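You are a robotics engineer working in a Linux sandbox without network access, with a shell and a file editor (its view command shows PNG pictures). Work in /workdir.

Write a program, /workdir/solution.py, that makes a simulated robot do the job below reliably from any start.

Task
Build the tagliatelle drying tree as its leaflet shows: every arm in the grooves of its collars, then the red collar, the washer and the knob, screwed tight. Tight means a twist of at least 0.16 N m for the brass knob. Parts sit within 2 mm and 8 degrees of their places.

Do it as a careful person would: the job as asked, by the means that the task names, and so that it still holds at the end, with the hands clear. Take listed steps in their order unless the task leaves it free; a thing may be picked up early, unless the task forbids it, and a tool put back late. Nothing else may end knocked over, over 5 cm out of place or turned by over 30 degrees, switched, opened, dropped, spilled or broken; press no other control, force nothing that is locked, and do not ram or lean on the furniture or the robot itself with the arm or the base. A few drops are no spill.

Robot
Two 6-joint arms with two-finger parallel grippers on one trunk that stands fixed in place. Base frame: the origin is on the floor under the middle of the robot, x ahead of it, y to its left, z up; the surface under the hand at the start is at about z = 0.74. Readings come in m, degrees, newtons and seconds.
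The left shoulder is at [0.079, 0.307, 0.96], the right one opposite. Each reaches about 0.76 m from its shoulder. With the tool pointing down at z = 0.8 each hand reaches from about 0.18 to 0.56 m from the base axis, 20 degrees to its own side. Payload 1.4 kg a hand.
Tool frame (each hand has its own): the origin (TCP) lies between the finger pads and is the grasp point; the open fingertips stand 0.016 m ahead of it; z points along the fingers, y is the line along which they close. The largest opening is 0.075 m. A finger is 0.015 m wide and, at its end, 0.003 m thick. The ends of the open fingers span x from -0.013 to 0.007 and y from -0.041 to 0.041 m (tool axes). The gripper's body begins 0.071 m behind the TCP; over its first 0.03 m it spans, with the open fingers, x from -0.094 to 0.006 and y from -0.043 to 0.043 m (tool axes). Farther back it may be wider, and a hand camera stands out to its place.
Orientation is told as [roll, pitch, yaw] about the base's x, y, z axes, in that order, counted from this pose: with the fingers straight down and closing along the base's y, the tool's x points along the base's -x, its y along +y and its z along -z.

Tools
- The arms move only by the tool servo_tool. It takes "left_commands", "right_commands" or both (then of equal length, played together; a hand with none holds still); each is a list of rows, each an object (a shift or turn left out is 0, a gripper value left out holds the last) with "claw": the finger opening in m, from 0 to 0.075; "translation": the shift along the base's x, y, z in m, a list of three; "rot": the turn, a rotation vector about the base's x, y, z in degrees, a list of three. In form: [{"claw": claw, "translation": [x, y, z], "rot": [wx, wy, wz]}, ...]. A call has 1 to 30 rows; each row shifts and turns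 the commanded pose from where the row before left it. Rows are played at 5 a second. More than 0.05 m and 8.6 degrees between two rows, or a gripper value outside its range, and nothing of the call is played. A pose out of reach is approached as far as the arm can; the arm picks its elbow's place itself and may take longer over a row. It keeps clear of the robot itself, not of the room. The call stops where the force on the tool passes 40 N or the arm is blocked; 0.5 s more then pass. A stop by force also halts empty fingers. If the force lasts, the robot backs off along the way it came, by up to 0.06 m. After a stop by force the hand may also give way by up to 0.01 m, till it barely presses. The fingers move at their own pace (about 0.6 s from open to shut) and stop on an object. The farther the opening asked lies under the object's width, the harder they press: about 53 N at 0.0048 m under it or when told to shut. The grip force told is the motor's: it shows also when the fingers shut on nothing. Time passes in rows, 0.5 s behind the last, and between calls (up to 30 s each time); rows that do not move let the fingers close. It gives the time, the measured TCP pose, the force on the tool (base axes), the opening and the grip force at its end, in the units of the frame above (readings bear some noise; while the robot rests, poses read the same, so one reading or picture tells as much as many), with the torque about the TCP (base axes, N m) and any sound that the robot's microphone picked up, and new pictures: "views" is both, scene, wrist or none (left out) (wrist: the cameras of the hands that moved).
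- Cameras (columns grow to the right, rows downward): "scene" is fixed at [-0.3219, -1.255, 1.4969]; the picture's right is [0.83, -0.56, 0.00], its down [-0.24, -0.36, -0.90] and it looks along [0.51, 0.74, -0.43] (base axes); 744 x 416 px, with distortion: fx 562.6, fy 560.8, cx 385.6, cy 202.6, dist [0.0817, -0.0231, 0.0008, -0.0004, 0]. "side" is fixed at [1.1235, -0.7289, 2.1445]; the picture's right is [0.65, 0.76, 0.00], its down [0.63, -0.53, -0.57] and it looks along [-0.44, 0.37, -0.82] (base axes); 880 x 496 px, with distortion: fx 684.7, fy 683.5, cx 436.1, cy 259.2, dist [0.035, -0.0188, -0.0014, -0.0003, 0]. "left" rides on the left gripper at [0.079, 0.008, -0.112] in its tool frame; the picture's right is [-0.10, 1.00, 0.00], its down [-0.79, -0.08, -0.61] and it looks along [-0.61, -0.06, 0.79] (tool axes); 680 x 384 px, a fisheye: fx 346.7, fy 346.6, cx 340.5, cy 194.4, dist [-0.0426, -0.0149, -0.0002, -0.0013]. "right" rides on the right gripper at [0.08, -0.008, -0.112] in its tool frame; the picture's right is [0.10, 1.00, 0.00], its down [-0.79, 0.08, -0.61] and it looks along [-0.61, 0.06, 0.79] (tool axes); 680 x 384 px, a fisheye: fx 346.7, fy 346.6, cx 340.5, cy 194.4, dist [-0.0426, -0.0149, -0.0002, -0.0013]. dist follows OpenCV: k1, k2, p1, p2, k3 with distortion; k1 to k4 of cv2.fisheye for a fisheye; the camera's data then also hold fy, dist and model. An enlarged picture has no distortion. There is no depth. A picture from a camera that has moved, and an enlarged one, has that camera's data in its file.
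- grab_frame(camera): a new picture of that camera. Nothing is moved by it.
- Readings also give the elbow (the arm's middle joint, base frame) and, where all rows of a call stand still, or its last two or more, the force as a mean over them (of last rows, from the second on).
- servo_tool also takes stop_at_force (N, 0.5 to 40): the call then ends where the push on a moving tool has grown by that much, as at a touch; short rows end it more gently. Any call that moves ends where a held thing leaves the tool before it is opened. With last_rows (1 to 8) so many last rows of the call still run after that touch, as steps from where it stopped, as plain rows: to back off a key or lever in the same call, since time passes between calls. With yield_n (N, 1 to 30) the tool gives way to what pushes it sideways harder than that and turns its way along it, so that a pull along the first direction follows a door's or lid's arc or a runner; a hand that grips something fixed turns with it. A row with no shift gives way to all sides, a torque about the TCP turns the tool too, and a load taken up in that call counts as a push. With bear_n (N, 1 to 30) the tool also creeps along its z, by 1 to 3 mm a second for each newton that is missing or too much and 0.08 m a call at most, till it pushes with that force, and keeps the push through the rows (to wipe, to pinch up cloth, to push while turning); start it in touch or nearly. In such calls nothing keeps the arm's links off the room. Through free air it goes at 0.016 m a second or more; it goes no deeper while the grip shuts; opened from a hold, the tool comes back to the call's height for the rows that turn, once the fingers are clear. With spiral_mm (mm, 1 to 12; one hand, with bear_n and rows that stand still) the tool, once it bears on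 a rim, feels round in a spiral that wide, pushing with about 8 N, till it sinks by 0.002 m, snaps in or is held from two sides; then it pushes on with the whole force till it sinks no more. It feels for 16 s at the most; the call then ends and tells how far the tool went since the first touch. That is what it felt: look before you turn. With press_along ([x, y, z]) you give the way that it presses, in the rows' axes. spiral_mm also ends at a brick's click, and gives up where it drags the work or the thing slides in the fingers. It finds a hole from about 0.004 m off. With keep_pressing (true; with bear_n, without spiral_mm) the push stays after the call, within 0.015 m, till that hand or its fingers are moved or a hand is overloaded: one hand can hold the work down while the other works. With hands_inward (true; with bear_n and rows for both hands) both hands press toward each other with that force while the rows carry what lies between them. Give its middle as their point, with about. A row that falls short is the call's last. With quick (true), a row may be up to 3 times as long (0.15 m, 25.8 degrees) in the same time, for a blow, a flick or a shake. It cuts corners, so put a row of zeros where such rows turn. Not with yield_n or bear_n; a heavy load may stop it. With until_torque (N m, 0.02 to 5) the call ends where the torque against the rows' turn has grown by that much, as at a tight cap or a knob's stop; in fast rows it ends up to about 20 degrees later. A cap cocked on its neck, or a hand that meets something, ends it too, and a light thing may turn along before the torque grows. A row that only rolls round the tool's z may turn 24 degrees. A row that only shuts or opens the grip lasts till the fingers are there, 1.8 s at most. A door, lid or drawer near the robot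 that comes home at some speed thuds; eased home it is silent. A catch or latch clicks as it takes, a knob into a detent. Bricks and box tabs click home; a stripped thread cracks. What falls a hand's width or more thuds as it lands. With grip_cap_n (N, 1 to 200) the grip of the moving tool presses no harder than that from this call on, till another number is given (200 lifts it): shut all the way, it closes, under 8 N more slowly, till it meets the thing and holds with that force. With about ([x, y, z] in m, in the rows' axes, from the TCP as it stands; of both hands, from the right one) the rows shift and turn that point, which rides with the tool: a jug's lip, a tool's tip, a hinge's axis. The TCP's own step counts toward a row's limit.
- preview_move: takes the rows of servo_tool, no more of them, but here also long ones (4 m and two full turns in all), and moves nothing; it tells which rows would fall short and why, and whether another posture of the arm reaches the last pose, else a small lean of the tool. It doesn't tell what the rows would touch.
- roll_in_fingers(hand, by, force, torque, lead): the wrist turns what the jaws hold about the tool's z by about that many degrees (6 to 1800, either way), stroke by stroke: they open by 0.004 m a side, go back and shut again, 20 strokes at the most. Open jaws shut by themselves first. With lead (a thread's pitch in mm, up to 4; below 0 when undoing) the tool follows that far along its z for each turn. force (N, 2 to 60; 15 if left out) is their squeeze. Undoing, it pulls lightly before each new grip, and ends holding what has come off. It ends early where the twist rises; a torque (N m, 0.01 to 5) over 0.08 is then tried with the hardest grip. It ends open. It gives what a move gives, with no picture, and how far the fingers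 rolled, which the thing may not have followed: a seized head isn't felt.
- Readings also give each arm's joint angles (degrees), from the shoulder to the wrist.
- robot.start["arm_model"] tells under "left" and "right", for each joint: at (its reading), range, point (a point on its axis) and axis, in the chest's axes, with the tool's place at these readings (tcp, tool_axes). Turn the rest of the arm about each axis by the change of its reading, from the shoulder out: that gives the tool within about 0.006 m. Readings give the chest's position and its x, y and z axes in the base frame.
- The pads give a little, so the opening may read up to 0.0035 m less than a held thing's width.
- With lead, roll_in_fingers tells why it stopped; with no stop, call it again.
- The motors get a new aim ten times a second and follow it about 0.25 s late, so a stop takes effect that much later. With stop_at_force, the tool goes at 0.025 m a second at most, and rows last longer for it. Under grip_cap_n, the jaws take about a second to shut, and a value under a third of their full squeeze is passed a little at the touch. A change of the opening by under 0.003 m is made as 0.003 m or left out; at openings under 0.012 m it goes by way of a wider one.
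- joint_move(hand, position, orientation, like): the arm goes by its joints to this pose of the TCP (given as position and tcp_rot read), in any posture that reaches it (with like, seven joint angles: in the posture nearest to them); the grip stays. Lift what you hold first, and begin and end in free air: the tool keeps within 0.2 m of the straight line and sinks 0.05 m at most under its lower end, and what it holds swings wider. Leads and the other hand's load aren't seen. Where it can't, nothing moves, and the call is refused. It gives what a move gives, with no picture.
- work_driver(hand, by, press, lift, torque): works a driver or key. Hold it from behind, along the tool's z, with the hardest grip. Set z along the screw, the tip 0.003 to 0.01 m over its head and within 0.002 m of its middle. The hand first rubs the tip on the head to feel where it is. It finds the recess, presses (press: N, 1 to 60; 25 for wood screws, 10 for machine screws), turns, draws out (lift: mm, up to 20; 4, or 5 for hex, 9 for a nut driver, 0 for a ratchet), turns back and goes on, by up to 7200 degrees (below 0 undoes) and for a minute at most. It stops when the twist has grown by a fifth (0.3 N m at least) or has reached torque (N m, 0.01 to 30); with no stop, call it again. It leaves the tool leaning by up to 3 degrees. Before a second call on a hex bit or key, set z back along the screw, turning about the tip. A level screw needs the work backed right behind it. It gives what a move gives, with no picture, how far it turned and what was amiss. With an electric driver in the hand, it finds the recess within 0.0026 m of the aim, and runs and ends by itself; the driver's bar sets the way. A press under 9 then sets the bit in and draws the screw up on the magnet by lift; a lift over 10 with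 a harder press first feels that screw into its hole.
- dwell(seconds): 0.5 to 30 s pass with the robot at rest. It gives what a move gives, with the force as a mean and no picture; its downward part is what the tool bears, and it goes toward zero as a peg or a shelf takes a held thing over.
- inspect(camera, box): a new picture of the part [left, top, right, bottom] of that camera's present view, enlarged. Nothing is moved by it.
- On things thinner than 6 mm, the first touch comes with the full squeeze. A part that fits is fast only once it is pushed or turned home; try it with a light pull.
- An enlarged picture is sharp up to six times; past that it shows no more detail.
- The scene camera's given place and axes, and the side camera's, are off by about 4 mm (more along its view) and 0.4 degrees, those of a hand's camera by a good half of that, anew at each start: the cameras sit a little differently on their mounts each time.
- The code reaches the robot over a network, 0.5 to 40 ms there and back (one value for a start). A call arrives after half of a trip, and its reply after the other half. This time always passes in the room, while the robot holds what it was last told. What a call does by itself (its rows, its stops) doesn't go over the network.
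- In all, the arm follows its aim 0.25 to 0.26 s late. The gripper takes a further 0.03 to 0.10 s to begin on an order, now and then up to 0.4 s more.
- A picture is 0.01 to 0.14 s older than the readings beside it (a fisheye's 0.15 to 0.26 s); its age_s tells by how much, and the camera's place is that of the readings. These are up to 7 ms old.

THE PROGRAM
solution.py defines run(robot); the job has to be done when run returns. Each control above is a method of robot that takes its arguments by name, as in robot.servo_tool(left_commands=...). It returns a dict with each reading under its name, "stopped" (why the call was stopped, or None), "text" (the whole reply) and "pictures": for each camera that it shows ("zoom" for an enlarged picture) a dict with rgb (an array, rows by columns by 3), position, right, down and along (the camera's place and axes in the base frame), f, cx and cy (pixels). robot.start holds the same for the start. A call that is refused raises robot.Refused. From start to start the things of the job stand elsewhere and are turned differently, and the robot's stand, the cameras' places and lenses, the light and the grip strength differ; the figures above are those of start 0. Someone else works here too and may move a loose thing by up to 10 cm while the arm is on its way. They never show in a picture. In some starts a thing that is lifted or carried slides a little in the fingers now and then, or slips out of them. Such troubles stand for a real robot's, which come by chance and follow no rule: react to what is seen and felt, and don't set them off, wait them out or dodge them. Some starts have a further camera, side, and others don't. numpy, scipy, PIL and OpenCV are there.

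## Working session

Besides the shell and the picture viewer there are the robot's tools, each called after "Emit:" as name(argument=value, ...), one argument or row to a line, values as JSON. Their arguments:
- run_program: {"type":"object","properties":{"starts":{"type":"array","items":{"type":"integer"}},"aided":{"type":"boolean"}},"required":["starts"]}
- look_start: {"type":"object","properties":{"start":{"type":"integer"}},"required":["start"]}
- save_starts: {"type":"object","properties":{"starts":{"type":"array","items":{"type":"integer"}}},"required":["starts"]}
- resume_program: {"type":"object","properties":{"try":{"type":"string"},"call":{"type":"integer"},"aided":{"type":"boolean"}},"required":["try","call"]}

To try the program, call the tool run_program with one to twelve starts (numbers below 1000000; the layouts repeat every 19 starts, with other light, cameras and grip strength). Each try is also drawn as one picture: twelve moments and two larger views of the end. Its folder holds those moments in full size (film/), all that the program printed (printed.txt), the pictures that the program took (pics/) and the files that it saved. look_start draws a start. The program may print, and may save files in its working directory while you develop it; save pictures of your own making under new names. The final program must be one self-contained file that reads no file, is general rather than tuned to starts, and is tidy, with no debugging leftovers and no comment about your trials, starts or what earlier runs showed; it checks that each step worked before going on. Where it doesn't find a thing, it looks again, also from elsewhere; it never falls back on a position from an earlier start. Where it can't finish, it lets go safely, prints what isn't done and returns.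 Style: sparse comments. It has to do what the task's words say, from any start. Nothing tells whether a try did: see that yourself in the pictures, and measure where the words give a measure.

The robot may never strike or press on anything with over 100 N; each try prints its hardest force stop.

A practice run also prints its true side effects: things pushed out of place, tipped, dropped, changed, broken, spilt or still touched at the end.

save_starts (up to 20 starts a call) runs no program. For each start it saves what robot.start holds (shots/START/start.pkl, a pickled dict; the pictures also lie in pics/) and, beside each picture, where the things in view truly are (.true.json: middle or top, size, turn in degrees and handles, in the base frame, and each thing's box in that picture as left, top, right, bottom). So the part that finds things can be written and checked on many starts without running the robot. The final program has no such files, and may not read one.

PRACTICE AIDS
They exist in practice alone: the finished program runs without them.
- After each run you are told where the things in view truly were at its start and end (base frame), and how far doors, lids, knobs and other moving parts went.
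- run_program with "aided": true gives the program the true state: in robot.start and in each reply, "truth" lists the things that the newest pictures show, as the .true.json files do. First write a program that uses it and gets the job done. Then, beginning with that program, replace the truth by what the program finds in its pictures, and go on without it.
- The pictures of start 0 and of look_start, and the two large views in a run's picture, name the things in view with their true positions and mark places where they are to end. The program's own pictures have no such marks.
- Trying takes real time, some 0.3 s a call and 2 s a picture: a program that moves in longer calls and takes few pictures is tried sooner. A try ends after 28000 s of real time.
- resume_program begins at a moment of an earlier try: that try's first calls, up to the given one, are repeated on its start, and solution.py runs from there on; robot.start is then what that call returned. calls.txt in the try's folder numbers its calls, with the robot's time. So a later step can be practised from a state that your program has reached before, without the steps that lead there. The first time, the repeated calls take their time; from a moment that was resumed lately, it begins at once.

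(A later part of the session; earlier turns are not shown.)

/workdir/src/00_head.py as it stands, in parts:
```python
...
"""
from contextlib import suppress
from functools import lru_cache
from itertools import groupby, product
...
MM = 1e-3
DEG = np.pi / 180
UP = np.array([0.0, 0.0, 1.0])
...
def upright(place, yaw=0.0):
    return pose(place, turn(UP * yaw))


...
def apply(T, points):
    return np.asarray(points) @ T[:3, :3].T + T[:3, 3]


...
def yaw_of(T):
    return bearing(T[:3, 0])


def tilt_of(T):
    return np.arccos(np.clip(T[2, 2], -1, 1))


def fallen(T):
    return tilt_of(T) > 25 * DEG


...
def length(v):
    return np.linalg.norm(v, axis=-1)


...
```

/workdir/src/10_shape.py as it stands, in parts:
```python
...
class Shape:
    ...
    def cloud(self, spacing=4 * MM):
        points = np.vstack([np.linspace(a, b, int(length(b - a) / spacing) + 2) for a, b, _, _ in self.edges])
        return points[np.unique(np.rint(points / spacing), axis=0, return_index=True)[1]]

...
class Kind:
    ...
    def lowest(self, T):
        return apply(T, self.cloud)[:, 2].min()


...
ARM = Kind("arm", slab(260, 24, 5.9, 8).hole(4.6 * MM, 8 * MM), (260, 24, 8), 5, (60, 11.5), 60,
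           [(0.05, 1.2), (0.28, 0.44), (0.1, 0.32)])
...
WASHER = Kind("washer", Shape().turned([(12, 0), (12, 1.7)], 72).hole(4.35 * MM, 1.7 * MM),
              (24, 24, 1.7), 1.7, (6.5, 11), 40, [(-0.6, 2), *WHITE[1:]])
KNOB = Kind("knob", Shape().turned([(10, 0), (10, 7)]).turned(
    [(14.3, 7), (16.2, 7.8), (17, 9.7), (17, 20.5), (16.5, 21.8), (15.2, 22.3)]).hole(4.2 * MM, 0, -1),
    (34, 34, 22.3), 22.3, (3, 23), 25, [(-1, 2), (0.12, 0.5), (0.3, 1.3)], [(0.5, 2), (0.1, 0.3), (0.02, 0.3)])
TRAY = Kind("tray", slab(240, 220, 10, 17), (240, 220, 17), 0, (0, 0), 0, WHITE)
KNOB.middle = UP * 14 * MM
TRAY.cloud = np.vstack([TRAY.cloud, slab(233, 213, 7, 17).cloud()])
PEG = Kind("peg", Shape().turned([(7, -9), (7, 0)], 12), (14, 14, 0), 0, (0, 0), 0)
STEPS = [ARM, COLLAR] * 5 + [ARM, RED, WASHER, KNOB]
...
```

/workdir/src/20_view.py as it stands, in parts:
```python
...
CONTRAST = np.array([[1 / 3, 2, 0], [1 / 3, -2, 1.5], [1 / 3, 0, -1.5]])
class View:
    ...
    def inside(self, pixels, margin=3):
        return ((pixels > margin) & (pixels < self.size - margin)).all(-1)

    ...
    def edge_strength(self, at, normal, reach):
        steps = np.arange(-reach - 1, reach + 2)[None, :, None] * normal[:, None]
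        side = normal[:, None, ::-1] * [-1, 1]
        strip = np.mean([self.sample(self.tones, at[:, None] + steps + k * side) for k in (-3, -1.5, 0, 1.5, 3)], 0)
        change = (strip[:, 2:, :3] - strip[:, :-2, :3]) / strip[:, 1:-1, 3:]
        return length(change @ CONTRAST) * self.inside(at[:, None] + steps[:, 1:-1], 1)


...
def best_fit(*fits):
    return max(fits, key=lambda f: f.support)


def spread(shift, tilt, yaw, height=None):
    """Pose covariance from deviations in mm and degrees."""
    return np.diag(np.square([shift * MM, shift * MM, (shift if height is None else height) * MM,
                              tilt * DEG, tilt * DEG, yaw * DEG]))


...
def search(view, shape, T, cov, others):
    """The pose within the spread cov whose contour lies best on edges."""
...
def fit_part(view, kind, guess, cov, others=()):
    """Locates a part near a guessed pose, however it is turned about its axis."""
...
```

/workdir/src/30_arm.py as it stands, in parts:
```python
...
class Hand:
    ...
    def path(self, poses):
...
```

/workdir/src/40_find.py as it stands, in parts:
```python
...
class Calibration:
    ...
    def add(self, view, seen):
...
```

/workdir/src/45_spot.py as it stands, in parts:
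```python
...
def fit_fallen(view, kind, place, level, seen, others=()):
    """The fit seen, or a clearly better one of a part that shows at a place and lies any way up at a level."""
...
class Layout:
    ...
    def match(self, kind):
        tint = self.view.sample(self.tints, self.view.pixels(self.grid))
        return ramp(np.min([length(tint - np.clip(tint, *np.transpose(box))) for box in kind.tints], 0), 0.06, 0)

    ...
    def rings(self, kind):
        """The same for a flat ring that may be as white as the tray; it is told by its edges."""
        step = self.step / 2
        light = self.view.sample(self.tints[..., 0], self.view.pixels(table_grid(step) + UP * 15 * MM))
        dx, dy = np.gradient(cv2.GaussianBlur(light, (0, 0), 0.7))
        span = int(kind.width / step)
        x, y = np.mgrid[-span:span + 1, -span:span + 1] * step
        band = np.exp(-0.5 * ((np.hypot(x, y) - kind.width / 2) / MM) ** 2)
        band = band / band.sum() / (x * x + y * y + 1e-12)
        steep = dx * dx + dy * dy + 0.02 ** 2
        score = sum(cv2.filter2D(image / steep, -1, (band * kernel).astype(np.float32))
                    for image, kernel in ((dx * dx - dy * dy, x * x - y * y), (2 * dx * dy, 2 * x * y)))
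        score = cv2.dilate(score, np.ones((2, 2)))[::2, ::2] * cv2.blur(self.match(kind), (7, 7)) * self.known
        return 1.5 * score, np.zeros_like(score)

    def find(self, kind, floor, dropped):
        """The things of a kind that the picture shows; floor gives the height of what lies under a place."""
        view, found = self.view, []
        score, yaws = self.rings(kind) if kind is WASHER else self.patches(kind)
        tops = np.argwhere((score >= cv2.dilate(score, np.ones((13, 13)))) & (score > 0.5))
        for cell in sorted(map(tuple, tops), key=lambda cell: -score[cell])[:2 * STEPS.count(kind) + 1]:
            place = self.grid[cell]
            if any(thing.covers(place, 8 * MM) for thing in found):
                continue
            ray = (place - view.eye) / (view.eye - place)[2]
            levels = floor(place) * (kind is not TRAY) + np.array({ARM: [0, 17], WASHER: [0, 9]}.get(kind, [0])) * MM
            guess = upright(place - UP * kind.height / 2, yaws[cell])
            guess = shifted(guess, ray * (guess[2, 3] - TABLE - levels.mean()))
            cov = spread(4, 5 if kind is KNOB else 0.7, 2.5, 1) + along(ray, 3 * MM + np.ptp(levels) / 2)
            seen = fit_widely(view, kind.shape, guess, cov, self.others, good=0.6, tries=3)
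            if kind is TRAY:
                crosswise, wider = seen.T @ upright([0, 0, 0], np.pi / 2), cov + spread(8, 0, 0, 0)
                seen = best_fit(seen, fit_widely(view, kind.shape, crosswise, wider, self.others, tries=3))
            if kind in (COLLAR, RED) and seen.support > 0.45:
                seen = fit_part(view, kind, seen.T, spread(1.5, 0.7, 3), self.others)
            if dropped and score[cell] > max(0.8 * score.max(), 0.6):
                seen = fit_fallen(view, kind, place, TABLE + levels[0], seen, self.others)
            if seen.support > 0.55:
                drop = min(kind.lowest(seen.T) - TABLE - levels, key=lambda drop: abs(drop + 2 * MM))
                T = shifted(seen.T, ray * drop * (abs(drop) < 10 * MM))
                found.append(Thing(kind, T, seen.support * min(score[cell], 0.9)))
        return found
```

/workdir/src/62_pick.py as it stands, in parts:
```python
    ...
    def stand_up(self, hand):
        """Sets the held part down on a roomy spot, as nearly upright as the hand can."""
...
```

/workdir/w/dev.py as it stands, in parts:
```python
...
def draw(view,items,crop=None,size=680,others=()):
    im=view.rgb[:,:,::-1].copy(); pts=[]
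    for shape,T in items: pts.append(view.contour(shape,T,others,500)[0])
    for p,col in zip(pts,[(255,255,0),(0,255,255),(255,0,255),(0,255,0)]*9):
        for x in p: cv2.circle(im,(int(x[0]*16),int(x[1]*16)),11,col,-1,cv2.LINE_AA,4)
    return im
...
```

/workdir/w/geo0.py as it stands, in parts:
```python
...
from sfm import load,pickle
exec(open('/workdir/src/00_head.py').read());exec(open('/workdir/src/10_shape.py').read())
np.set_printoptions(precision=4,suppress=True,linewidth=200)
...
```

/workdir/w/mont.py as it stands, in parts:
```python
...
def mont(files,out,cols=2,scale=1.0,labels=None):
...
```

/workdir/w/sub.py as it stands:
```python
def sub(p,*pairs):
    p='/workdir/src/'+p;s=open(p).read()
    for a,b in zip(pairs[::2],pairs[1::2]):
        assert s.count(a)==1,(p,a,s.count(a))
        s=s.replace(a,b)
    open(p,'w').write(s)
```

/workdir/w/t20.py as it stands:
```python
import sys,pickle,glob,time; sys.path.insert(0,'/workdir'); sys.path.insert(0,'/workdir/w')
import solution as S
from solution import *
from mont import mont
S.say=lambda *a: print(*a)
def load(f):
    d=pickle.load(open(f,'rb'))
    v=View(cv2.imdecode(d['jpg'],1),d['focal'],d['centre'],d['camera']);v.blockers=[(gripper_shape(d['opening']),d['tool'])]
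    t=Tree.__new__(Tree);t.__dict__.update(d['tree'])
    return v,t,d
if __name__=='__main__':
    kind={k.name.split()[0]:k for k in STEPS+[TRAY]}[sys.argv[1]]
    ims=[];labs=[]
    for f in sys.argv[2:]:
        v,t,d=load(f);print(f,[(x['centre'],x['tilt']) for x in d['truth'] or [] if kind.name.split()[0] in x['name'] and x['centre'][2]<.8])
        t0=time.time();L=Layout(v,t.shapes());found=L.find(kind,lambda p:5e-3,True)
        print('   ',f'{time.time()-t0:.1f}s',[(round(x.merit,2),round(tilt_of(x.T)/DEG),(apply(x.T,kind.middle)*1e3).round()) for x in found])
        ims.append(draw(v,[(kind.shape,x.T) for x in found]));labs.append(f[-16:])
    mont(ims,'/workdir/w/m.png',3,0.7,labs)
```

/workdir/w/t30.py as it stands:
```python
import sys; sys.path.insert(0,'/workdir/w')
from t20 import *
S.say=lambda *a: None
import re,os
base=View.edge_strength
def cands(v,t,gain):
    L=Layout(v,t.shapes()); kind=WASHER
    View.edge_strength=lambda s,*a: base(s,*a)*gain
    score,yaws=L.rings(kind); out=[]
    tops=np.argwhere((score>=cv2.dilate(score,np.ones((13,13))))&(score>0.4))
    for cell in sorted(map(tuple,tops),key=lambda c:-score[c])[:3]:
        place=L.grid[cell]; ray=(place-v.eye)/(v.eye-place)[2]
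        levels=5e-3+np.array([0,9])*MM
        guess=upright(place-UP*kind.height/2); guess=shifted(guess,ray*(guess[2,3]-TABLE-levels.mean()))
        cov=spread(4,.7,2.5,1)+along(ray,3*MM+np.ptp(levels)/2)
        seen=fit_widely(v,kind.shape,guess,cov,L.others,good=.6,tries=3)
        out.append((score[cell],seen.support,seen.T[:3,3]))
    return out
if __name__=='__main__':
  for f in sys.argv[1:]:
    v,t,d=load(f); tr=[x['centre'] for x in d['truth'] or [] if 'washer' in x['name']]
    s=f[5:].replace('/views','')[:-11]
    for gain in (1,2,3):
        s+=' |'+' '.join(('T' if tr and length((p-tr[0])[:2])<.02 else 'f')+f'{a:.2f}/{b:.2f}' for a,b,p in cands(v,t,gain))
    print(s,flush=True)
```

```bash
cd /workdir && python3 - <<'EOF' > w/wv.txt
import glob,re,os
for d in sorted(glob.glob('runs/0[34]*_start*')):
    if not os.path.exists(d+'/log.txt') or not os.path.exists(d+'/views'): continue
    if int(d[5:8])<33 or '044' in d: continue
    on=False;k=0
    for l in open(d+'/log.txt'):
        if 'checkpoint add_part12' in l: on=True
        if 'checkpoint add_knob' in l: on=False
        m=re.match(r'(\d+) \d+s survey',l)
        if on and m and k<6:
            f=f'{d}/views/{int(m[1]):04d}_survey.pkl'
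            if os.path.exists(f): print(f);k+=1
EOF
wc -l w/wv.txt; (python3 w/t30.py $(head -30 w/wv.txt) > w/o1.txt &  python3 w/t30.py $(tail -n +31 w/wv.txt) > w/o2.txt; wait); cat w/o1.txt w/o2.txt
```

```text
77 w/wv.txt
033_start13/0497 |T1.13/0.69 f0.75/0.55 f0.63/0.89 |T1.13/0.79 f0.75/0.60 f0.63/0.91 |T1.13/0.81 f0.75/0.61 f0.63/0.92
033_start13/0499 |T1.09/0.59 f0.69/0.62 f0.50/0.36 |T1.09/0.71 f0.69/0.58 f0.50/0.49 |T1.09/0.75 f0.69/0.59 f0.50/0.54
033_start13/0529 |f0.61/0.52 f0.57/0.37 f0.50/0.43 |f0.61/0.60 f0.57/0.48 f0.50/0.51 |f0.61/0.62 f0.57/0.54 f0.50/0.61
033_start15/0458 |T1.16/0.64 f0.54/0.25 f0.49/0.59 |T1.16/0.75 f0.54/0.33 f0.49/0.61 |T1.16/0.79 f0.54/0.39 f0.49/0.62
033_start15/0489 |f0.59/0.60 f0.57/0.38 f0.50/0.27 |f0.59/0.64 f0.57/0.51 f0.50/0.39 |f0.59/0.65 f0.57/0.57 f0.50/0.45
033_start16/0463 |T1.09/0.68 f0.59/0.57 f0.54/0.44 |T1.09/0.77 f0.59/0.61 f0.54/0.48 |T1.09/0.79 f0.59/0.62 f0.54/0.50
033_start16/0493 |f0.51/0.26 f0.49/0.29 f0.43/0.37 |f0.51/0.37 f0.49/0.36 f0.43/0.51 |f0.51/0.43 f0.49/0.41 f0.43/0.54
034_start19/0549 |T1.14/0.72 f0.64/0.71 f0.54/0.27 |T1.14/0.81 f0.64/0.75 f0.54/0.32 |T1.14/0.83 f0.64/0.76 f0.54/0.35
034_start19/0577 |f0.54/0.28 f0.52/0.25 f0.51/0.47 |f0.54/0.33 f0.52/0.34 f0.51/0.57 |f0.54/0.36 f0.52/0.36 f0.51/0.61
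034_start19/0588 |f0.73/0.57 f0.64/0.23 f0.56/0.55 |f0.73/0.63 f0.64/0.32 f0.56/0.63 |f0.73/0.64 f0.64/0.41 f0.56/0.65
034_start19/0590 |f0.59/0.68 f0.56/0.24 f0.52/0.42 |f0.59/0.73 f0.56/0.33 f0.52/0.52 |f0.59/0.75 f0.56/0.39 f0.52/0.54
034_start20/0478 |T1.07/0.66 f0.64/0.54 f0.57/0.59 |T1.07/0.76 f0.64/0.62 f0.57/0.62 |T1.07/0.79 f0.64/0.62 f0.57/0.64
034_start20/0509 |f0.63/0.48 f0.57/0.53 f0.52/0.65 |f0.63/0.52 f0.57/0.58 f0.52/0.68 |f0.63/0.55 f0.57/0.60 f0.52/0.69
034_start22/0491 |T1.06/0.62 f0.58/0.61 f0.51/0.52 |T1.06/0.75 f0.58/0.67 f0.51/0.59 |T1.06/0.80 f0.58/0.68 f0.51/0.62
034_start22/0522 |f0.60/0.26 f0.51/0.36 f0.50/0.28 |f0.60/0.36 f0.51/0.55 f0.50/0.35 |f0.60/0.44 f0.51/0.50 f0.50/0.42
034_start23/0450 |T1.00/0.59 f0.62/0.57 f0.49/0.24 |T1.00/0.71 f0.62/0.62 f0.49/0.31 |T1.00/0.75 f0.62/0.62 f0.49/0.36
034_start23/0488 |f0.64/0.30 f0.51/0.28 f0.50/0.54 |f0.64/0.40 f0.51/0.36 f0.50/0.60 |f0.64/0.46 f0.51/0.42 f0.50/0.63
034_start25/0485 |T1.00/0.74 f0.66/0.56 f0.53/0.53 |T1.00/0.81 f0.66/0.62 f0.53/0.63 |T1.00/0.83 f0.66/0.64 f0.53/0.63
034_start25/0547 |f0.60/0.52 f0.56/0.61 f0.54/0.54 |f0.60/0.56 f0.56/0.49 f0.54/0.60 |f0.60/0.57 f0.56/0.51 f0.54/0.63
034_start33/0459 |T1.08/0.75 f0.68/0.58 f0.59/0.62 |T1.08/0.82 f0.68/0.62 f0.59/0.70 |T1.08/0.84 f0.68/0.64 f0.59/0.72
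034_start33/0492 |f0.65/0.52 f0.59/0.59 f0.59/0.37 |f0.65/0.62 f0.59/0.63 f0.59/0.47 |f0.65/0.67 f0.59/0.62 f0.59/0.53
035_start26/0497 |T1.14/0.79 f0.65/0.67 f0.62/0.36 |T1.14/0.84 f0.65/0.69 f0.62/0.43 |T1.14/0.85 f0.65/0.71 f0.62/0.49
035_start26/0530 |f0.55/0.53 f0.53/0.36 f0.49/0.28 |f0.55/0.61 f0.53/0.44 f0.49/0.38 |f0.55/0.65 f0.53/0.49 f0.49/0.44
035_start27/0460 |T1.00/0.61 f0.63/0.56 f0.55/0.54 |T1.00/0.73 f0.63/0.62 f0.55/0.61 |T1.00/0.77 f0.63/0.64 f0.55/0.65
035_start27/0487 |f0.84/0.60 f0.66/0.29 f0.62/0.61 |f0.84/0.66 f0.66/0.39 f0.62/0.72 |f0.84/0.66 f0.66/0.46 f0.62/0.74
035_start28/0461 |T1.17/0.74 f0.58/0.58 f0.57/0.64 |T1.17/0.82 f0.58/0.62 f0.57/0.66 |T1.17/0.84 f0.58/0.61 f0.57/0.66
035_start28/0485 |f0.67/0.45 f0.62/0.31 f0.54/0.29 |f0.67/0.57 f0.62/0.39 f0.54/0.43 |f0.67/0.61 f0.62/0.42 f0.54/0.49
035_start30/0533 |T1.01/0.70 f0.70/0.58 f0.50/0.60 |T1.01/0.80 f0.70/0.64 f0.50/0.65 |T1.01/0.83 f0.70/0.65 f0.50/0.67
035_start30/0586 |f0.49/0.36 f0.48/0.41 f0.47/0.27 |f0.49/0.42 f0.48/0.53 f0.47/0.35 |f0.49/0.47 f0.48/0.57 f0.47/0.41
035_start34/0573 |T1.07/0.72 f0.67/0.57 f0.48/0.42 |T1.07/0.80 f0.67/0.61 f0.48/0.54 |T1.07/0.83 f0.67/0.64 f0.48/0.62
035_start34/0667 |f0.58/0.59 f0.54/0.36 f0.50/0.28 |f0.58/0.62 f0.54/0.53 f0.50/0.34 |f0.58/0.63 f0.54/0.59 f0.50/0.38
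035_start37/0493 |T0.93/0.57 f0.76/0.47 f0.61/0.59 |T0.93/0.72 f0.76/0.57 f0.61/0.64 |T0.93/0.77 f0.76/0.62 f0.61/0.65
035_start37/0540 |f0.58/0.40 f0.54/0.56 f0.44/0.60 |f0.58/0.50 f0.54/0.64 f0.44/0.67 |f0.58/0.57 f0.54/0.67 f0.44/0.70
035_start40/0521 |T1.00/0.61 f0.58/0.61 f0.56/0.41 |T1.00/0.73 f0.58/0.62 f0.56/0.50 |T1.00/0.77 f0.58/0.63 f0.56/0.56
035_start40/0547 |f0.59/0.39 f0.51/0.60 f0.46/0.42 |f0.59/0.49 f0.51/0.67 f0.46/0.48 |f0.59/0.55 f0.51/0.70 f0.46/0.53
035_start50/0508 |T1.12/0.69 f0.78/0.61 f0.59/0.36 |T1.12/0.77 f0.78/0.63 f0.59/0.43 |T1.12/0.80 f0.78/0.64 f0.59/0.47
035_start50/0537 |f0.59/0.41 f0.48/0.28 f0.46/0.50 |f0.59/0.49 f0.48/0.38 f0.46/0.61 |f0.59/0.54 f0.48/0.46 f0.46/0.64
035_start74/0456 |T1.09/0.73 f0.64/0.57 f0.54/0.52 |T1.09/0.80 f0.64/0.63 f0.54/0.61 |T1.09/0.82 f0.64/0.65 f0.54/0.62
035_start74/0486 |f0.80/0.61 f0.60/0.51 f0.51/0.27 |f0.80/0.63 f0.60/0.63 f0.51/0.34 |f0.80/0.63 f0.60/0.68 f0.51/0.41
035_start81/0545 |T0.98/0.66 f0.61/0.58 f0.59/0.47 |T0.98/0.78 f0.61/0.63 f0.59/0.69 |T0.98/0.82 f0.61/0.64 f0.59/0.74
035_start81/0582 |f0.68/0.28 f0.57/0.53 f0.56/0.51 |f0.68/0.40 f0.57/0.57 f0.56/0.60 |f0.68/0.47 f0.57/0.59 f0.56/0.62
041_start29/0561 |T1.12/0.68 f0.59/0.53 f0.57/0.56 |T1.12/0.75 f0.59/0.65 f0.57/0.61 |T1.12/0.78 f0.59/0.62 f0.57/0.63
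041_start29/0584 |T1.05/0.67 f0.63/0.59 f0.61/0.60 |T1.05/0.82 f0.63/0.64 f0.61/0.67 |T1.05/0.87 f0.63/0.67 f0.61/0.70
041_start29/0586 |T1.37/0.77 f0.54/0.54 f0.48/0.25 |T1.37/0.85 f0.54/0.59 f0.48/0.31 |T1.37/0.87 f0.54/0.61 f0.48/0.35
041_start29/0621 |f0.62/0.26 f0.55/0.29 f0.52/0.50 |f0.62/0.37 f0.55/0.35 f0.52/0.60 |f0.62/0.44 f0.55/0.39 f0.52/0.61
041_start29/0645 |f0.48/0.25 f0.45/0.37 f0.45/0.36 |f0.48/0.36 f0.45/0.46 f0.45/0.45 |f0.48/0.43 f0.45/0.51 f0.45/0.51
041_start29/0647 |f0.64/0.60 f0.63/0.32 f0.63/0.39 |f0.64/0.65 f0.63/0.43 f0.63/0.43 |f0.64/0.68 f0.63/0.56 f0.63/0.44
041_start32/0616 |T1.09/0.65 f0.65/0.57 f0.54/0.37 |T1.09/0.76 f0.65/0.62 f0.54/0.50 |T1.09/0.79 f0.65/0.64 f0.54/0.56
041_start32/0640 |T1.01/0.68 f0.66/0.60 f0.66/0.56 |T1.01/0.82 f0.66/0.68 f0.66/0.60 |T1.01/0.86 f0.66/0.71 f0.66/0.61
041_start32/0642 |T0.95/0.60 f0.83/0.35 f0.53/0.51 |T0.95/0.72 f0.83/0.49 f0.53/0.56 |T0.95/0.76 f0.83/0.56 f0.53/0.61
041_start32/0653 |T0.98/0.65 f0.68/0.62 f0.64/0.54 |T0.98/0.80 f0.68/0.71 f0.64/0.58 |T0.98/0.84 f0.68/0.75 f0.64/0.60
041_start32/0655 |T0.99/0.61 f0.83/0.32 f0.54/0.62 |T0.99/0.72 f0.83/0.47 f0.54/0.67 |T0.99/0.75 f0.83/0.57 f0.54/0.68
041_start32/0666 |T0.97/0.66 f0.67/0.57 f0.66/0.42 |T0.97/0.80 f0.67/0.61 f0.66/0.43 |T0.97/0.84 f0.67/0.63 f0.66/0.43
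041_start35/0639 |T1.10/0.71 f0.73/0.47 f0.68/0.57 |T1.10/0.79 f0.73/0.53 f0.68/0.62 |T1.10/0.81 f0.73/0.55 f0.68/0.63
041_start35/0661 |T1.00/0.61 f0.65/0.63 f0.60/0.52 |T1.00/0.79 f0.65/0.70 f0.60/0.57 |T1.00/0.84 f0.65/0.73 f0.60/0.58
041_start35/0663 |T1.29/0.72 f0.64/0.33 f0.55/0.55 |T1.29/0.84 f0.64/0.50 f0.55/0.59 |T1.29/0.86 f0.64/0.57 f0.55/0.61
041_start35/0674 |T1.09/0.65 f0.67/0.55 f0.67/0.62 |T1.09/0.80 f0.67/0.58 f0.67/0.70 |T1.09/0.85 f0.67/0.60 f0.67/0.73
041_start35/0676 |T1.28/0.73 f0.60/0.56 f0.60/0.32 |T1.28/0.84 f0.60/0.59 f0.60/0.44 |T1.28/0.87 f0.60/0.61 f0.60/0.51
041_start35/0687 |T1.07/0.62 f0.71/0.63 f0.66/0.53 |T1.07/0.78 f0.71/0.70 f0.66/0.58 |T1.07/0.83 f0.71/0.73 f0.66/0.59
041_start39/0589 |T1.12/0.71 f0.74/0.62 f0.56/0.59 |T1.12/0.79 f0.74/0.64 f0.56/0.60 |T1.12/0.82 f0.74/0.65 f0.56/0.62
041_start39/0613 |T1.13/0.62 f0.81/0.57 f0.67/0.55 |T1.13/0.68 f0.81/0.60 f0.67/0.61 |T1.13/0.69 f0.81/0.61 f0.67/0.65
041_start39/0615 |T1.07/0.46 f0.76/0.39 f0.50/0.28 |T1.07/0.56 f0.76/0.55 f0.50/0.33 |T1.07/0.59 f0.76/0.60 f0.50/0.37
041_start39/0617 |T1.14/0.63 f0.78/0.56 f0.68/0.54 |T1.14/0.69 f0.78/0.60 f0.68/0.62 |T1.14/0.68 f0.78/0.61 f0.68/0.65
041_start39/0619 |T1.06/0.46 f0.77/0.38 f0.50/0.58 |T1.06/0.55 f0.77/0.57 f0.50/0.65 |T1.06/0.58 f0.77/0.58 f0.50/0.68
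041_start39/0621 |T1.13/0.64 f0.81/0.57 f0.57/0.51 |T1.13/0.70 f0.81/0.60 f0.57/0.60 |T1.13/0.70 f0.81/0.60 f0.57/0.62
041_start41/0648 |T1.20/0.78 f0.52/0.50 f0.48/0.28 |T1.20/0.84 f0.52/0.55 f0.48/0.35 |T1.20/0.85 f0.52/0.61 f0.48/0.41
041_start41/0671 |T1.17/0.64 f0.62/0.55 f0.61/0.60 |T1.17/0.81 f0.62/0.59 f0.61/0.67 |T1.17/0.85 f0.62/0.60 f0.61/0.70
041_start41/0673 |T1.41/0.83 f0.57/0.55 f0.55/0.20 |T1.41/0.89 f0.57/0.62 f0.55/0.44 |T1.41/0.90 f0.57/0.65 f0.55/0.51
041_start41/0704 |f0.50/0.28 f0.49/0.26 f0.49/0.90 |f0.50/0.37 f0.49/0.35 f0.49/0.91 |f0.50/0.45 f0.49/0.41 f0.49/0.91
041_start41/0727 |f0.67/0.58 f0.62/0.28 f0.61/0.52 |f0.67/0.66 f0.62/0.40 f0.61/0.57 |f0.67/0.69 f0.62/0.44 f0.61/0.58
041_start41/0729 |f0.54/0.31 f0.53/0.26 f0.48/0.39 |f0.54/0.36 f0.53/0.36 f0.48/0.52 |f0.54/0.42 f0.53/0.43 f0.48/0.59
041_start42/0579 |T1.02/0.73 f0.52/0.75 f0.51/0.56 |T1.02/0.82 f0.52/0.78 f0.51/0.65 |T1.02/0.84 f0.52/0.77 f0.51/0.66
041_start42/0603 |T1.44/0.90 f0.75/0.57 f0.64/0.64 |T1.44/0.93 f0.75/0.61 f0.64/0.71 |T1.44/0.93 f0.75/0.62 f0.64/0.75
041_start42/0605 |T1.34/0.79 f0.51/0.28 f0.50/0.53 |T1.34/0.86 f0.51/0.34 f0.50/0.57 |T1.34/0.87 f0.51/0.39 f0.50/0.59
041_start42/0639 |f0.49/0.51 f0.49/0.33 f0.48/0.35 |f0.49/0.54 f0.49/0.42 f0.48/0.45 |f0.49/0.65 f0.49/0.46 f0.48/0.51
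041_start42/0663 |f0.70/0.54 f0.67/0.57 f0.63/0.64 |f0.70/0.57 f0.67/0.62 f0.63/0.71 |f0.70/0.59 f0.67/0.67 f0.63/0.75
041_start42/0665 |f0.68/0.41 f0.57/0.27 f0.49/0.45 |f0.68/0.41 f0.57/0.36 f0.49/0.50 |f0.68/0.45 f0.57/0.44 f0.49/0.54
```

```bash
cd /workdir && cat w/sub.py && grep -n "class Kind" -A22 src/10_shape.py | head -50; sed -n 1,25p src/20_view.py; grep -n "def fetch" -A26 src/62_pick.py; grep -n "def look_closely" -A16 src/62_pick.py
```

```text
def sub(p,*pairs):
    p='/workdir/src/'+p;s=open(p).read()
    for a,b in zip(pairs[::2],pairs[1::2]):
        assert s.count(a)==1,(p,a,s.count(a))
        s=s.replace(a,b)
    open(p,'w').write(s)
127:class Kind:
128-    """A kind of part. Its origin is the middle of its underside; grip is where the TCP holds it.
129-
130-    Each tint gives ranges of log brightness, red over green and green over blue against the table's.
131-    """
132-
133-    def __init__(self, name, shape, size, rise, grip, squeeze, *tints):
134-        self.name, self.shape, self.squeeze, self.tints = name, shape, squeeze, tints
135-        self.long, self.width, self.height = np.multiply(size, MM)
136-        self.rise, self.grip = rise * MM, np.array([-grip[0], 0, grip[1]]) * MM
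137-        self.cloud, self.middle = shape.cloud(), UP * self.height / 2
138-
139-    def lowest(self, T):
140-        return apply(T, self.cloud)[:, 2].min()
141-
142-
143-WHITE = [(0.1, 2), (0.08, 0.24), (-0.24, -0.05)]
144-ARM = Kind("arm", slab(260, 24, 5.9, 8).hole(4.6 * MM, 8 * MM), (260, 24, 8), 5, (60, 11.5), 60,
145-           [(0.05, 1.2), (0.28, 0.44), (0.1, 0.32)])
146-COLLAR = Kind("collar", collar_shape(22 * MM, True), (42, 42, 22), 19, (3, 21), 25,
147-              [(-1.2, 0.4), (0.46, 0.72), (0.1, 0.36)])
148-RED = Kind("red collar", collar_shape(15 * MM, False), (42, 42, 15), 15, (3, 20), 25,
149-           [(-1.5, 0.5), (0.78, 1.5), (-0.2, 0.12)])
# ---------------------------------------------------------------- seeing

FINEST = 0.1 * MM
CONTRAST = np.array([[1 / 3, 2, 0], [1 / 3, -2, 1.5], [1 / 3, 0, -1.5]])


class View:
    """An enlarged hand-camera picture with the camera's pose."""

    def __init__(self, rgb, focal, centre, camera):
        self.focal, self.centre, self.camera = focal, np.asarray(centre), camera
        self.rgb = rgb  # dev
        self.size = np.array(rgb.shape[1::-1])
        smooth = cv2.GaussianBlur(rgb.astype(np.float32), (0, 0), 0.7) + 12
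        self.tones = np.dstack([smooth, cv2.GaussianBlur(smooth, (0, 0), 4)])
        self.blockers = []

    @property
    def eye(self):
        return self.camera[:3, 3]

    def move_to(self, tool, mount):
        self.camera, self.blockers = tool @ mount, [(self.blockers[0][0], tool)]

    def pixels(self, points):
26:    def fetch(self, kind):
27-        """Finds a part of the kind and picks it up. Returns the hand that holds it."""
28-        for _ in range(8):
29-            old = self.search(kind)
30-            if old is None:
31-                break
32-            hand = self.left if old.place[1] > (-0.12 if kind is ARM else 0.1) else self.right
33-            self.park(hand.other)
34-            views = (hand.standpoint(old.place + UP * height, hand.radial(old.place), lean * DEG, self.obstacles())
35-                     for height, lean in ((0.16 if kind is ARM else 0.12, 20), (0.17, 10), (0.17, 35)))
36-            target = next((T for T in views if T is not None), None)
37-            if target is not None:
38-                hand.travel(target, self.obstacles(), 0.075)
39-            self.things.remove(old)
40-            thing = self.best_thing(kind, [t for t in self.survey(hand) if length(t.place - old.place) < 0.04])
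41-            if thing:
42-                self.pick(hand, thing)
43-                if not fallen(self.taken[1]):
44-                    return hand
45-                self.stand_up(hand)
46-        self.dropped.add(kind)
47-        raise Missing(f"no {kind.name} was found")
48-
49-    def standing_grasps(self, hand, thing):
50-        """Ways to take a part for the rod: cost, spare opening, tool pose, and the pose that it needs over the rod."""
51-        tree, kind, place = self.tree, thing.kind, thing.place
52-        radial, ahead, tip = hand.radial(place), hand.radial(tree.place), tipping(thing.T)
111:    def look_closely(self, hand, thing):
112-        kind = thing.kind
113-        view = hand.look(apply(thing.T, kind.cloud * 1.5))
114-        seen = fit_part(view, kind, thing.T, spread(3, 6 if kind is KNOB or kind in self.dropped else 1, 3, 3))
115-        if kind is KNOB and kind in self.dropped:
116-            seen = fit_fallen(view, kind, apply(thing.T, kind.middle), kind.lowest(thing.T), seen)
117-        snap('close', view, [(kind.shape, seen.T)])  # dev
118-        say(f'close {seen.support:.2f}', mmdeg(gap(seen.T, thing.T)))  # dev
119-        if seen.support < 0.45:
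120-            self.things.remove(thing)
121-            self.failed.append((thing.place, heading_of(hand.tool)))
122-            raise Setback(f"the {kind.name} is not where it was")
123-        return seen.T
124-
125-    def pick(self, hand, thing):
126-        kind = thing.kind
127-        for _ in range(3):
```

```bash
cd /workdir && python3 - <<'EOF'
import sys; sys.path.insert(0,'w')
from sub import sub
sub('10_shape.py',
"""        self.cloud, self.middle = shape.cloud(), UP * self.height / 2
""","""        self.cloud, self.middle, self.gain = shape.cloud(), UP * self.height / 2, 1
""",
"""KNOB.middle = UP * 14 * MM
""","""KNOB.middle = UP * 14 * MM
WASHER.gain = 2  # Steel on the white tray has faint edges.
""")
sub('20_view.py',
"""        self.blockers = []
""","""        self.blockers, self.gain = [], 1
""",
"return length(change @ CONTRAST) * self.inside(","return self.gain * length(change @ CONTRAST) * self.inside(")
sub('45_spot.py',
"return 1.5 * score, np.zeros_like(score)","return 1.5 * score * (score > 0.45), np.zeros_like(score)",
"""        view, found = self.view, []
""","""        view, found = self.view, []
        view.gain = kind.gain
""")
sub('62_pick.py',
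"""        for _ in range(8):
            old = self.search(kind)
""","""        sights = deque([(0.16 if kind is ARM else 0.12, 20), (0.17, 10), (0.17, 35)])
        for _ in range(8):
            old = self.search(kind)
""",
"for height, lean in ((0.16 if kind is ARM else 0.12, 20), (0.17, 10), (0.17, 35)))","for height, lean in sights)",
"""                self.stand_up(hand)
        self.dropped.add(kind)
""","""                self.stand_up(hand)
            else:
                sights.rotate(-1)
        self.dropped.add(kind)
""",
"""        seen = fit_part(view, kind, thing.T, spread(3, 6 if kind is KNOB or kind in self.dropped else 1, 3, 3))
        if kind is KNOB and kind in self.dropped:
            seen = fit_fallen(view, kind, apply(thing.T, kind.middle), kind.lowest(thing.T), seen)
""","""        view.gain = kind.gain
        cov = spread(3, 6 if kind is KNOB or kind in self.dropped else 1, 3, 3)
        seen, middle = fit_part(view, kind, thing.T, cov), apply(thing.T, kind.middle)
        if fallen(thing.T) and seen.support < 0.6:
            seen = best_fit(seen, fit_part(view, kind, upright(middle - kind.middle, yaw_of(thing.T)), cov))
        if kind in self.dropped and (kind is KNOB or seen.support < 0.6):
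            seen = fit_fallen(view, kind, middle, kind.lowest(thing.T), seen)
""")
sub('00_head.py',"from contextlib import suppress\n","from collections import deque\nfrom contextlib import suppress\n")
EOF
w/mk.sh w/x3.py; cat > w/t31.py <<'EOF'
import sys; sys.path.insert(0,'/workdir/w')
from t20 import *
S.say=lambda *a: None
ims=[]
for f in sys.argv[1:]:
    v,t,d=load(f);kind=WASHER;T0=d['poses'][0];s=f[5:]
    for g in (1,2):
        v.gain=g;cov=spread(3,6,3,3);seen=fit_part(v,kind,T0,cov);middle=apply(T0,kind.middle);a=seen.support
        if fallen(T0) and seen.support<.6: seen=best_fit(seen,fit_part(v,kind,upright(middle-kind.middle,yaw_of(T0)),cov))
        if seen.support<.6: seen=fit_fallen(v,kind,middle,kind.lowest(T0),seen)
        s+=f' | {a:.2f} {seen.support:.2f} tilt {tilt_of(seen.T)/DEG:.1f} {(seen.T[:3,3]*1e3).round(1)}'
    print(s);ims.append(draw(v,[(kind.shape,seen.T)]))
mont(ims,'/workdir/w/m.png',4,0.45)
EOF
python3 w/t31.py runs/044_start107/views/0{537,550,579,616}_close.pkl runs/035_start26/views/0499_close.pkl runs/035_start27/views/0462_close.pkl runs/035_start37/views/0495_close.pkl runs/035_start81/views/0547_close.pkl; python3 w/t20.py washer runs/044_start107/views/0{494,496,498,535,561,565}_survey.pkl | grep -v lying; cp w/m.png w/m2.png;  python3 w/t31.py runs/044_start107/views/0{537,550,579,616}_close.pkl >/dev/null
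```

```text
044_start107/views/0537_close.pkl | 0.19 0.73 tilt 0.5 [ 443.6 -336.7  753.7] | 0.31 0.86 tilt 0.5 [ 443.6 -336.7  753.7]
044_start107/views/0550_close.pkl | 0.19 0.66 tilt 0.6 [ 443.9 -336.3  753.7] | 0.29 0.84 tilt 0.6 [ 443.9 -336.3  753.7]
044_start107/views/0579_close.pkl | 0.18 0.72 tilt 0.6 [ 444.3 -336.8  753.4] | 0.26 0.86 tilt 0.6 [ 444.3 -336.8  753.4]
044_start107/views/0616_close.pkl | 0.19 0.67 tilt 0.5 [ 443.5 -336.3  753.5] | 0.29 0.84 tilt 0.5 [ 443.5 -336.3  753.5]
035_start26/views/0499_close.pkl | 0.78 0.78 tilt 0.4 [ 329.6 -321.6  754.8] | 0.87 0.87 tilt 0.4 [ 329.6 -321.6  754.8]
035_start27/views/0462_close.pkl | 0.77 0.77 tilt 0.1 [ 389.3 -281.2  754. ] | 0.88 0.88 tilt 0.1 [ 389.3 -281.2  754. ]
035_start37/views/0495_close.pkl | 0.77 0.77 tilt 0.5 [ 445.8 -286.6  754.1] | 0.88 0.88 tilt 0.5 [ 445.8 -286.6  754.1]
035_start81/views/0547_close.pkl | 0.76 0.76 tilt 0.2 [ 440.4 -225.4  752.3] | 0.87 0.87 tilt 0.2 [ 440.4 -225.4  752.3]
runs/044_start107/views/0494_survey.pkl [([0.443, -0.335, 0.755], 0)]
    1.7s [(np.float64(0.67), 57, array([ 444., -336.,  755.]))]
runs/044_start107/views/0496_survey.pkl [([0.443, -0.335, 0.755], 0)]
    1.7s [(np.float64(0.73), 66, array([ 442., -337.,  756.])), (np.float64(0.55), 0, array([ 828., -546.,  755.]))]
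runs/044_start107/views/0498_survey.pkl [([0.443, -0.335, 0.755], 0)]
    1.6s [(np.float64(0.66), 59, array([ 443., -336.,  756.]))]
runs/044_start107/views/0535_survey.pkl [([0.443, -0.335, 0.755], 0)]
    1.9s [(np.float64(0.67), 56, array([ 443., -336.,  755.])), (np.float64(0.44), 1, array([ 810., -678.,  746.]))]
runs/044_start107/views/0561_survey.pkl [([0.443, -0.335, 0.755], 0)]
    5.1s [(np.float64(0.63), 0, array([ 443., -336.,  755.])), (np.float64(0.45), 68, array([ 310., -532.,  756.]))]
runs/044_start107/views/0565_survey.pkl [([0.443, -0.335, 0.755], 0)]
    1.7s [(np.float64(0.66), 57, array([ 443., -336.,  755.]))]
```

```bash
cd /workdir && python3 - <<'EOF'
import glob,re,os,collections,numpy as np
names=['arm','collar']*5+['arm','red','washer','knob']
D=collections.defaultdict(list)
for d in sorted(glob.glob('runs/0*_start*')):
    if not os.path.exists(d+'/log.txt') or int(d[5:8]) not in (33,34,35,44): continue
    k='-'
    for l in open(d+'/log.txt'):
        m=re.search(r'checkpoint add_(?:part|knob)(\d+)',l)
        if m: k=names[int(m[1])]
        for key,pat in dict(close=r's close ([\d.]+)',load=r's load ([\d.]+)',side=r's side ([\d.]+)',top=r's top ([\d.]+)',trunk=r'top [\d.]+ trunk ([\d.]+)',check=r'check tree ([\d.]+)',tree=r's tree ([\d.]+)',rodtrunk=r'rod ([\d.]+) ',rod=r'rod [\d.]+ ([\d.]+)',groove=r'groove ([\d.]+)').items():
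            m=re.search(pat,l)
            if m: D[key,k if key in('close','load','side','top') else ''].append(float(m[1]))
        m=re.search(r's survey (.*)',l)
        if m and k!='-':
            v=[float(x[1:]) for x in m[1].split() if x[0]==k[0]]
            D['survey',k].append(max(v,default=0))
for k in sorted(D):
    v=np.array(D[k]);print(k,len(v),np.sort(v)[:6],np.percentile(v,[5,25,50]).round(2))
EOF
```

```text
Traceback (most recent call last):
  File "<stdin>", line 9, in <module>
IndexError: list index out of range
```

```bash
cd /workdir && python3 - <<'EOF'
import glob,re,os,collections,numpy as np
names=['arm','collar']*5+['arm','red','washer','knob','-']
D=collections.defaultdict(list)
for d in sorted(glob.glob('runs/0*_start*')):
    if not os.path.exists(d+'/log.txt') or int(d[5:8]) not in (33,34,35): continue
    k='-'
    for l in open(d+'/log.txt'):
        m=re.search(r'checkpoint add_(?:part|knob)(\d+)',l)
        if m: k=names[int(m[1])]
        for key,pat in dict(close=r's close ([\d.]+)',load=r's load ([\d.]+)',side=r's side ([\d.]+)',top=r's top ([\d.]+)',trunk=r'top [\d.]+ trunk ([\d.]+)',check=r'check tree ([\d.]+)',tree=r's tree ([\d.]+)',rodtrunk=r'rod ([\d.]+) ',rod=r'rod [\d.]+ ([\d.]+)',groove=r'groove ([\d.]+)').items():
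            m=re.search(pat,l)
            if m: D[key,k if key in('close','load','side','top') else ''].append(float(m[1]))
        m=re.search(r's survey (.*)',l)
        if m and k!='-':
            v=[float(x[1:]) for x in m[1].split() if x[0]==k[0]]
            D['survey',k].append(max(v,default=0))
for k in sorted(D):
    v=np.array(D[k]);print(k,len(v),np.sort(v)[:6],np.percentile(v,[5,25,50]).round(2))
EOF
```

```text
('check', '') 67 [0.66 0.66 0.66 0.66 0.66 0.67] [0.66 0.7  0.73]
('close', '-') 23 [0.68 0.68 0.69 0.7  0.7  0.87] [0.68 0.88 0.91]
('close', 'arm') 123 [0.67 0.67 0.67 0.68 0.68 0.68] [0.68 0.89 0.91]
('close', 'collar') 113 [0.11 0.14 0.16 0.4  0.62 0.67] [0.68 0.72 0.74]
('close', 'knob') 21 [0.16 0.7  0.71 0.72 0.73 0.73] [0.7  0.73 0.82]
('close', 'red') 35 [0.73 0.74 0.74 0.74 0.74 0.76] [0.74 0.77 0.79]
('close', 'washer') 21 [0.74 0.75 0.76 0.76 0.76 0.77] [0.75 0.77 0.78]
('groove', '') 44 [0.75 0.75 0.75 0.75 0.76 0.76] [0.75 0.77 0.79]
('load', '-') 137 [0.74 0.75 0.75 0.75 0.77 0.78] [0.78 0.83 0.85]
('load', 'arm') 757 [0.61 0.61 0.62 0.62 0.63 0.63] [0.75 0.81 0.84]
('load', 'collar') 643 [0.69 0.7  0.7  0.7  0.7  0.7 ] [0.73 0.76 0.78]
('load', 'knob') 115 [0.81 0.81 0.81 0.81 0.82 0.82] [0.82 0.84 0.85]
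('load', 'red') 105 [0.76 0.78 0.78 0.78 0.79 0.79] [0.79 0.83 0.85]
('load', 'washer') 143 [0.74 0.75 0.75 0.76 0.76 0.77] [0.77 0.82 0.84]
('rod', '') 2421 [0. 0. 0. 0. 0. 0.] [0.   0.59 0.8 ]
('rodtrunk', '') 2421 [0. 0. 0. 0. 0. 0.] [0.62 0.69 0.76]
('side', '-') 93 [0.6  0.62 0.68 0.7  0.75 0.8 ] [0.78 0.93 0.94]
('side', 'arm') 478 [0.48 0.48 0.5  0.5  0.5  0.51] [0.57 0.93 0.94]
('side', 'collar') 365 [0.37 0.43 0.51 0.53 0.6  0.6 ] [0.61 0.67 0.71]
('side', 'knob') 79 [0.8  0.8  0.8  0.81 0.81 0.81] [0.81 0.83 0.85]
('side', 'red') 64 [0.59 0.65 0.67 0.68 0.68 0.68] [0.68 0.72 0.75]
('side', 'washer') 122 [0.41 0.59 0.6  0.6  0.63 0.63] [0.64 0.79 0.86]
('survey', 'arm') 148 [0. 0. 0. 0. 0. 0.] [0.   0.77 0.81]
('survey', 'collar') 247 [0. 0. 0. 0. 0. 0.] [0.   0.   0.41]
('survey', 'knob') 20 [0.69 0.74 0.77 0.79 0.8  0.8 ] [0.74 0.8  0.82]
('survey', 'red') 20 [0.65 0.66 0.67 0.67 0.67 0.68] [0.66 0.68 0.7 ]
('survey', 'washer') 21 [0.   0.51 0.53 0.54 0.55 0.55] [0.51 0.55 0.61]
('top', '-') 23 [0.37 0.69 0.84 0.85 0.86 0.86] [0.7  0.87 0.91]
('top', 'arm') 144 [0.37 0.38 0.54 0.67 0.81 0.81] [0.84 0.88 0.9 ]
('top', 'collar') 109 [0.31 0.7  0.7  0.72 0.72 0.73] [0.73 0.77 0.8 ]
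('top', 'knob') 135 [0.63 0.63 0.64 0.64 0.65 0.65] [0.65 0.68 0.71]
('top', 'red') 22 [0.78 0.79 0.81 0.81 0.81 0.83] [0.79 0.83 0.84]
('top', 'washer') 27 [0.66 0.7  0.73 0.73 0.73 0.73] [0.71 0.76 0.98]
('tree', '') 29 [0.84 0.85 0.85 0.86 0.86 0.87] [0.85 0.87 0.89]
('trunk', '') 460 [0.52 0.56 0.57 0.59 0.59 0.6 ] [0.64 0.7  0.74]
```

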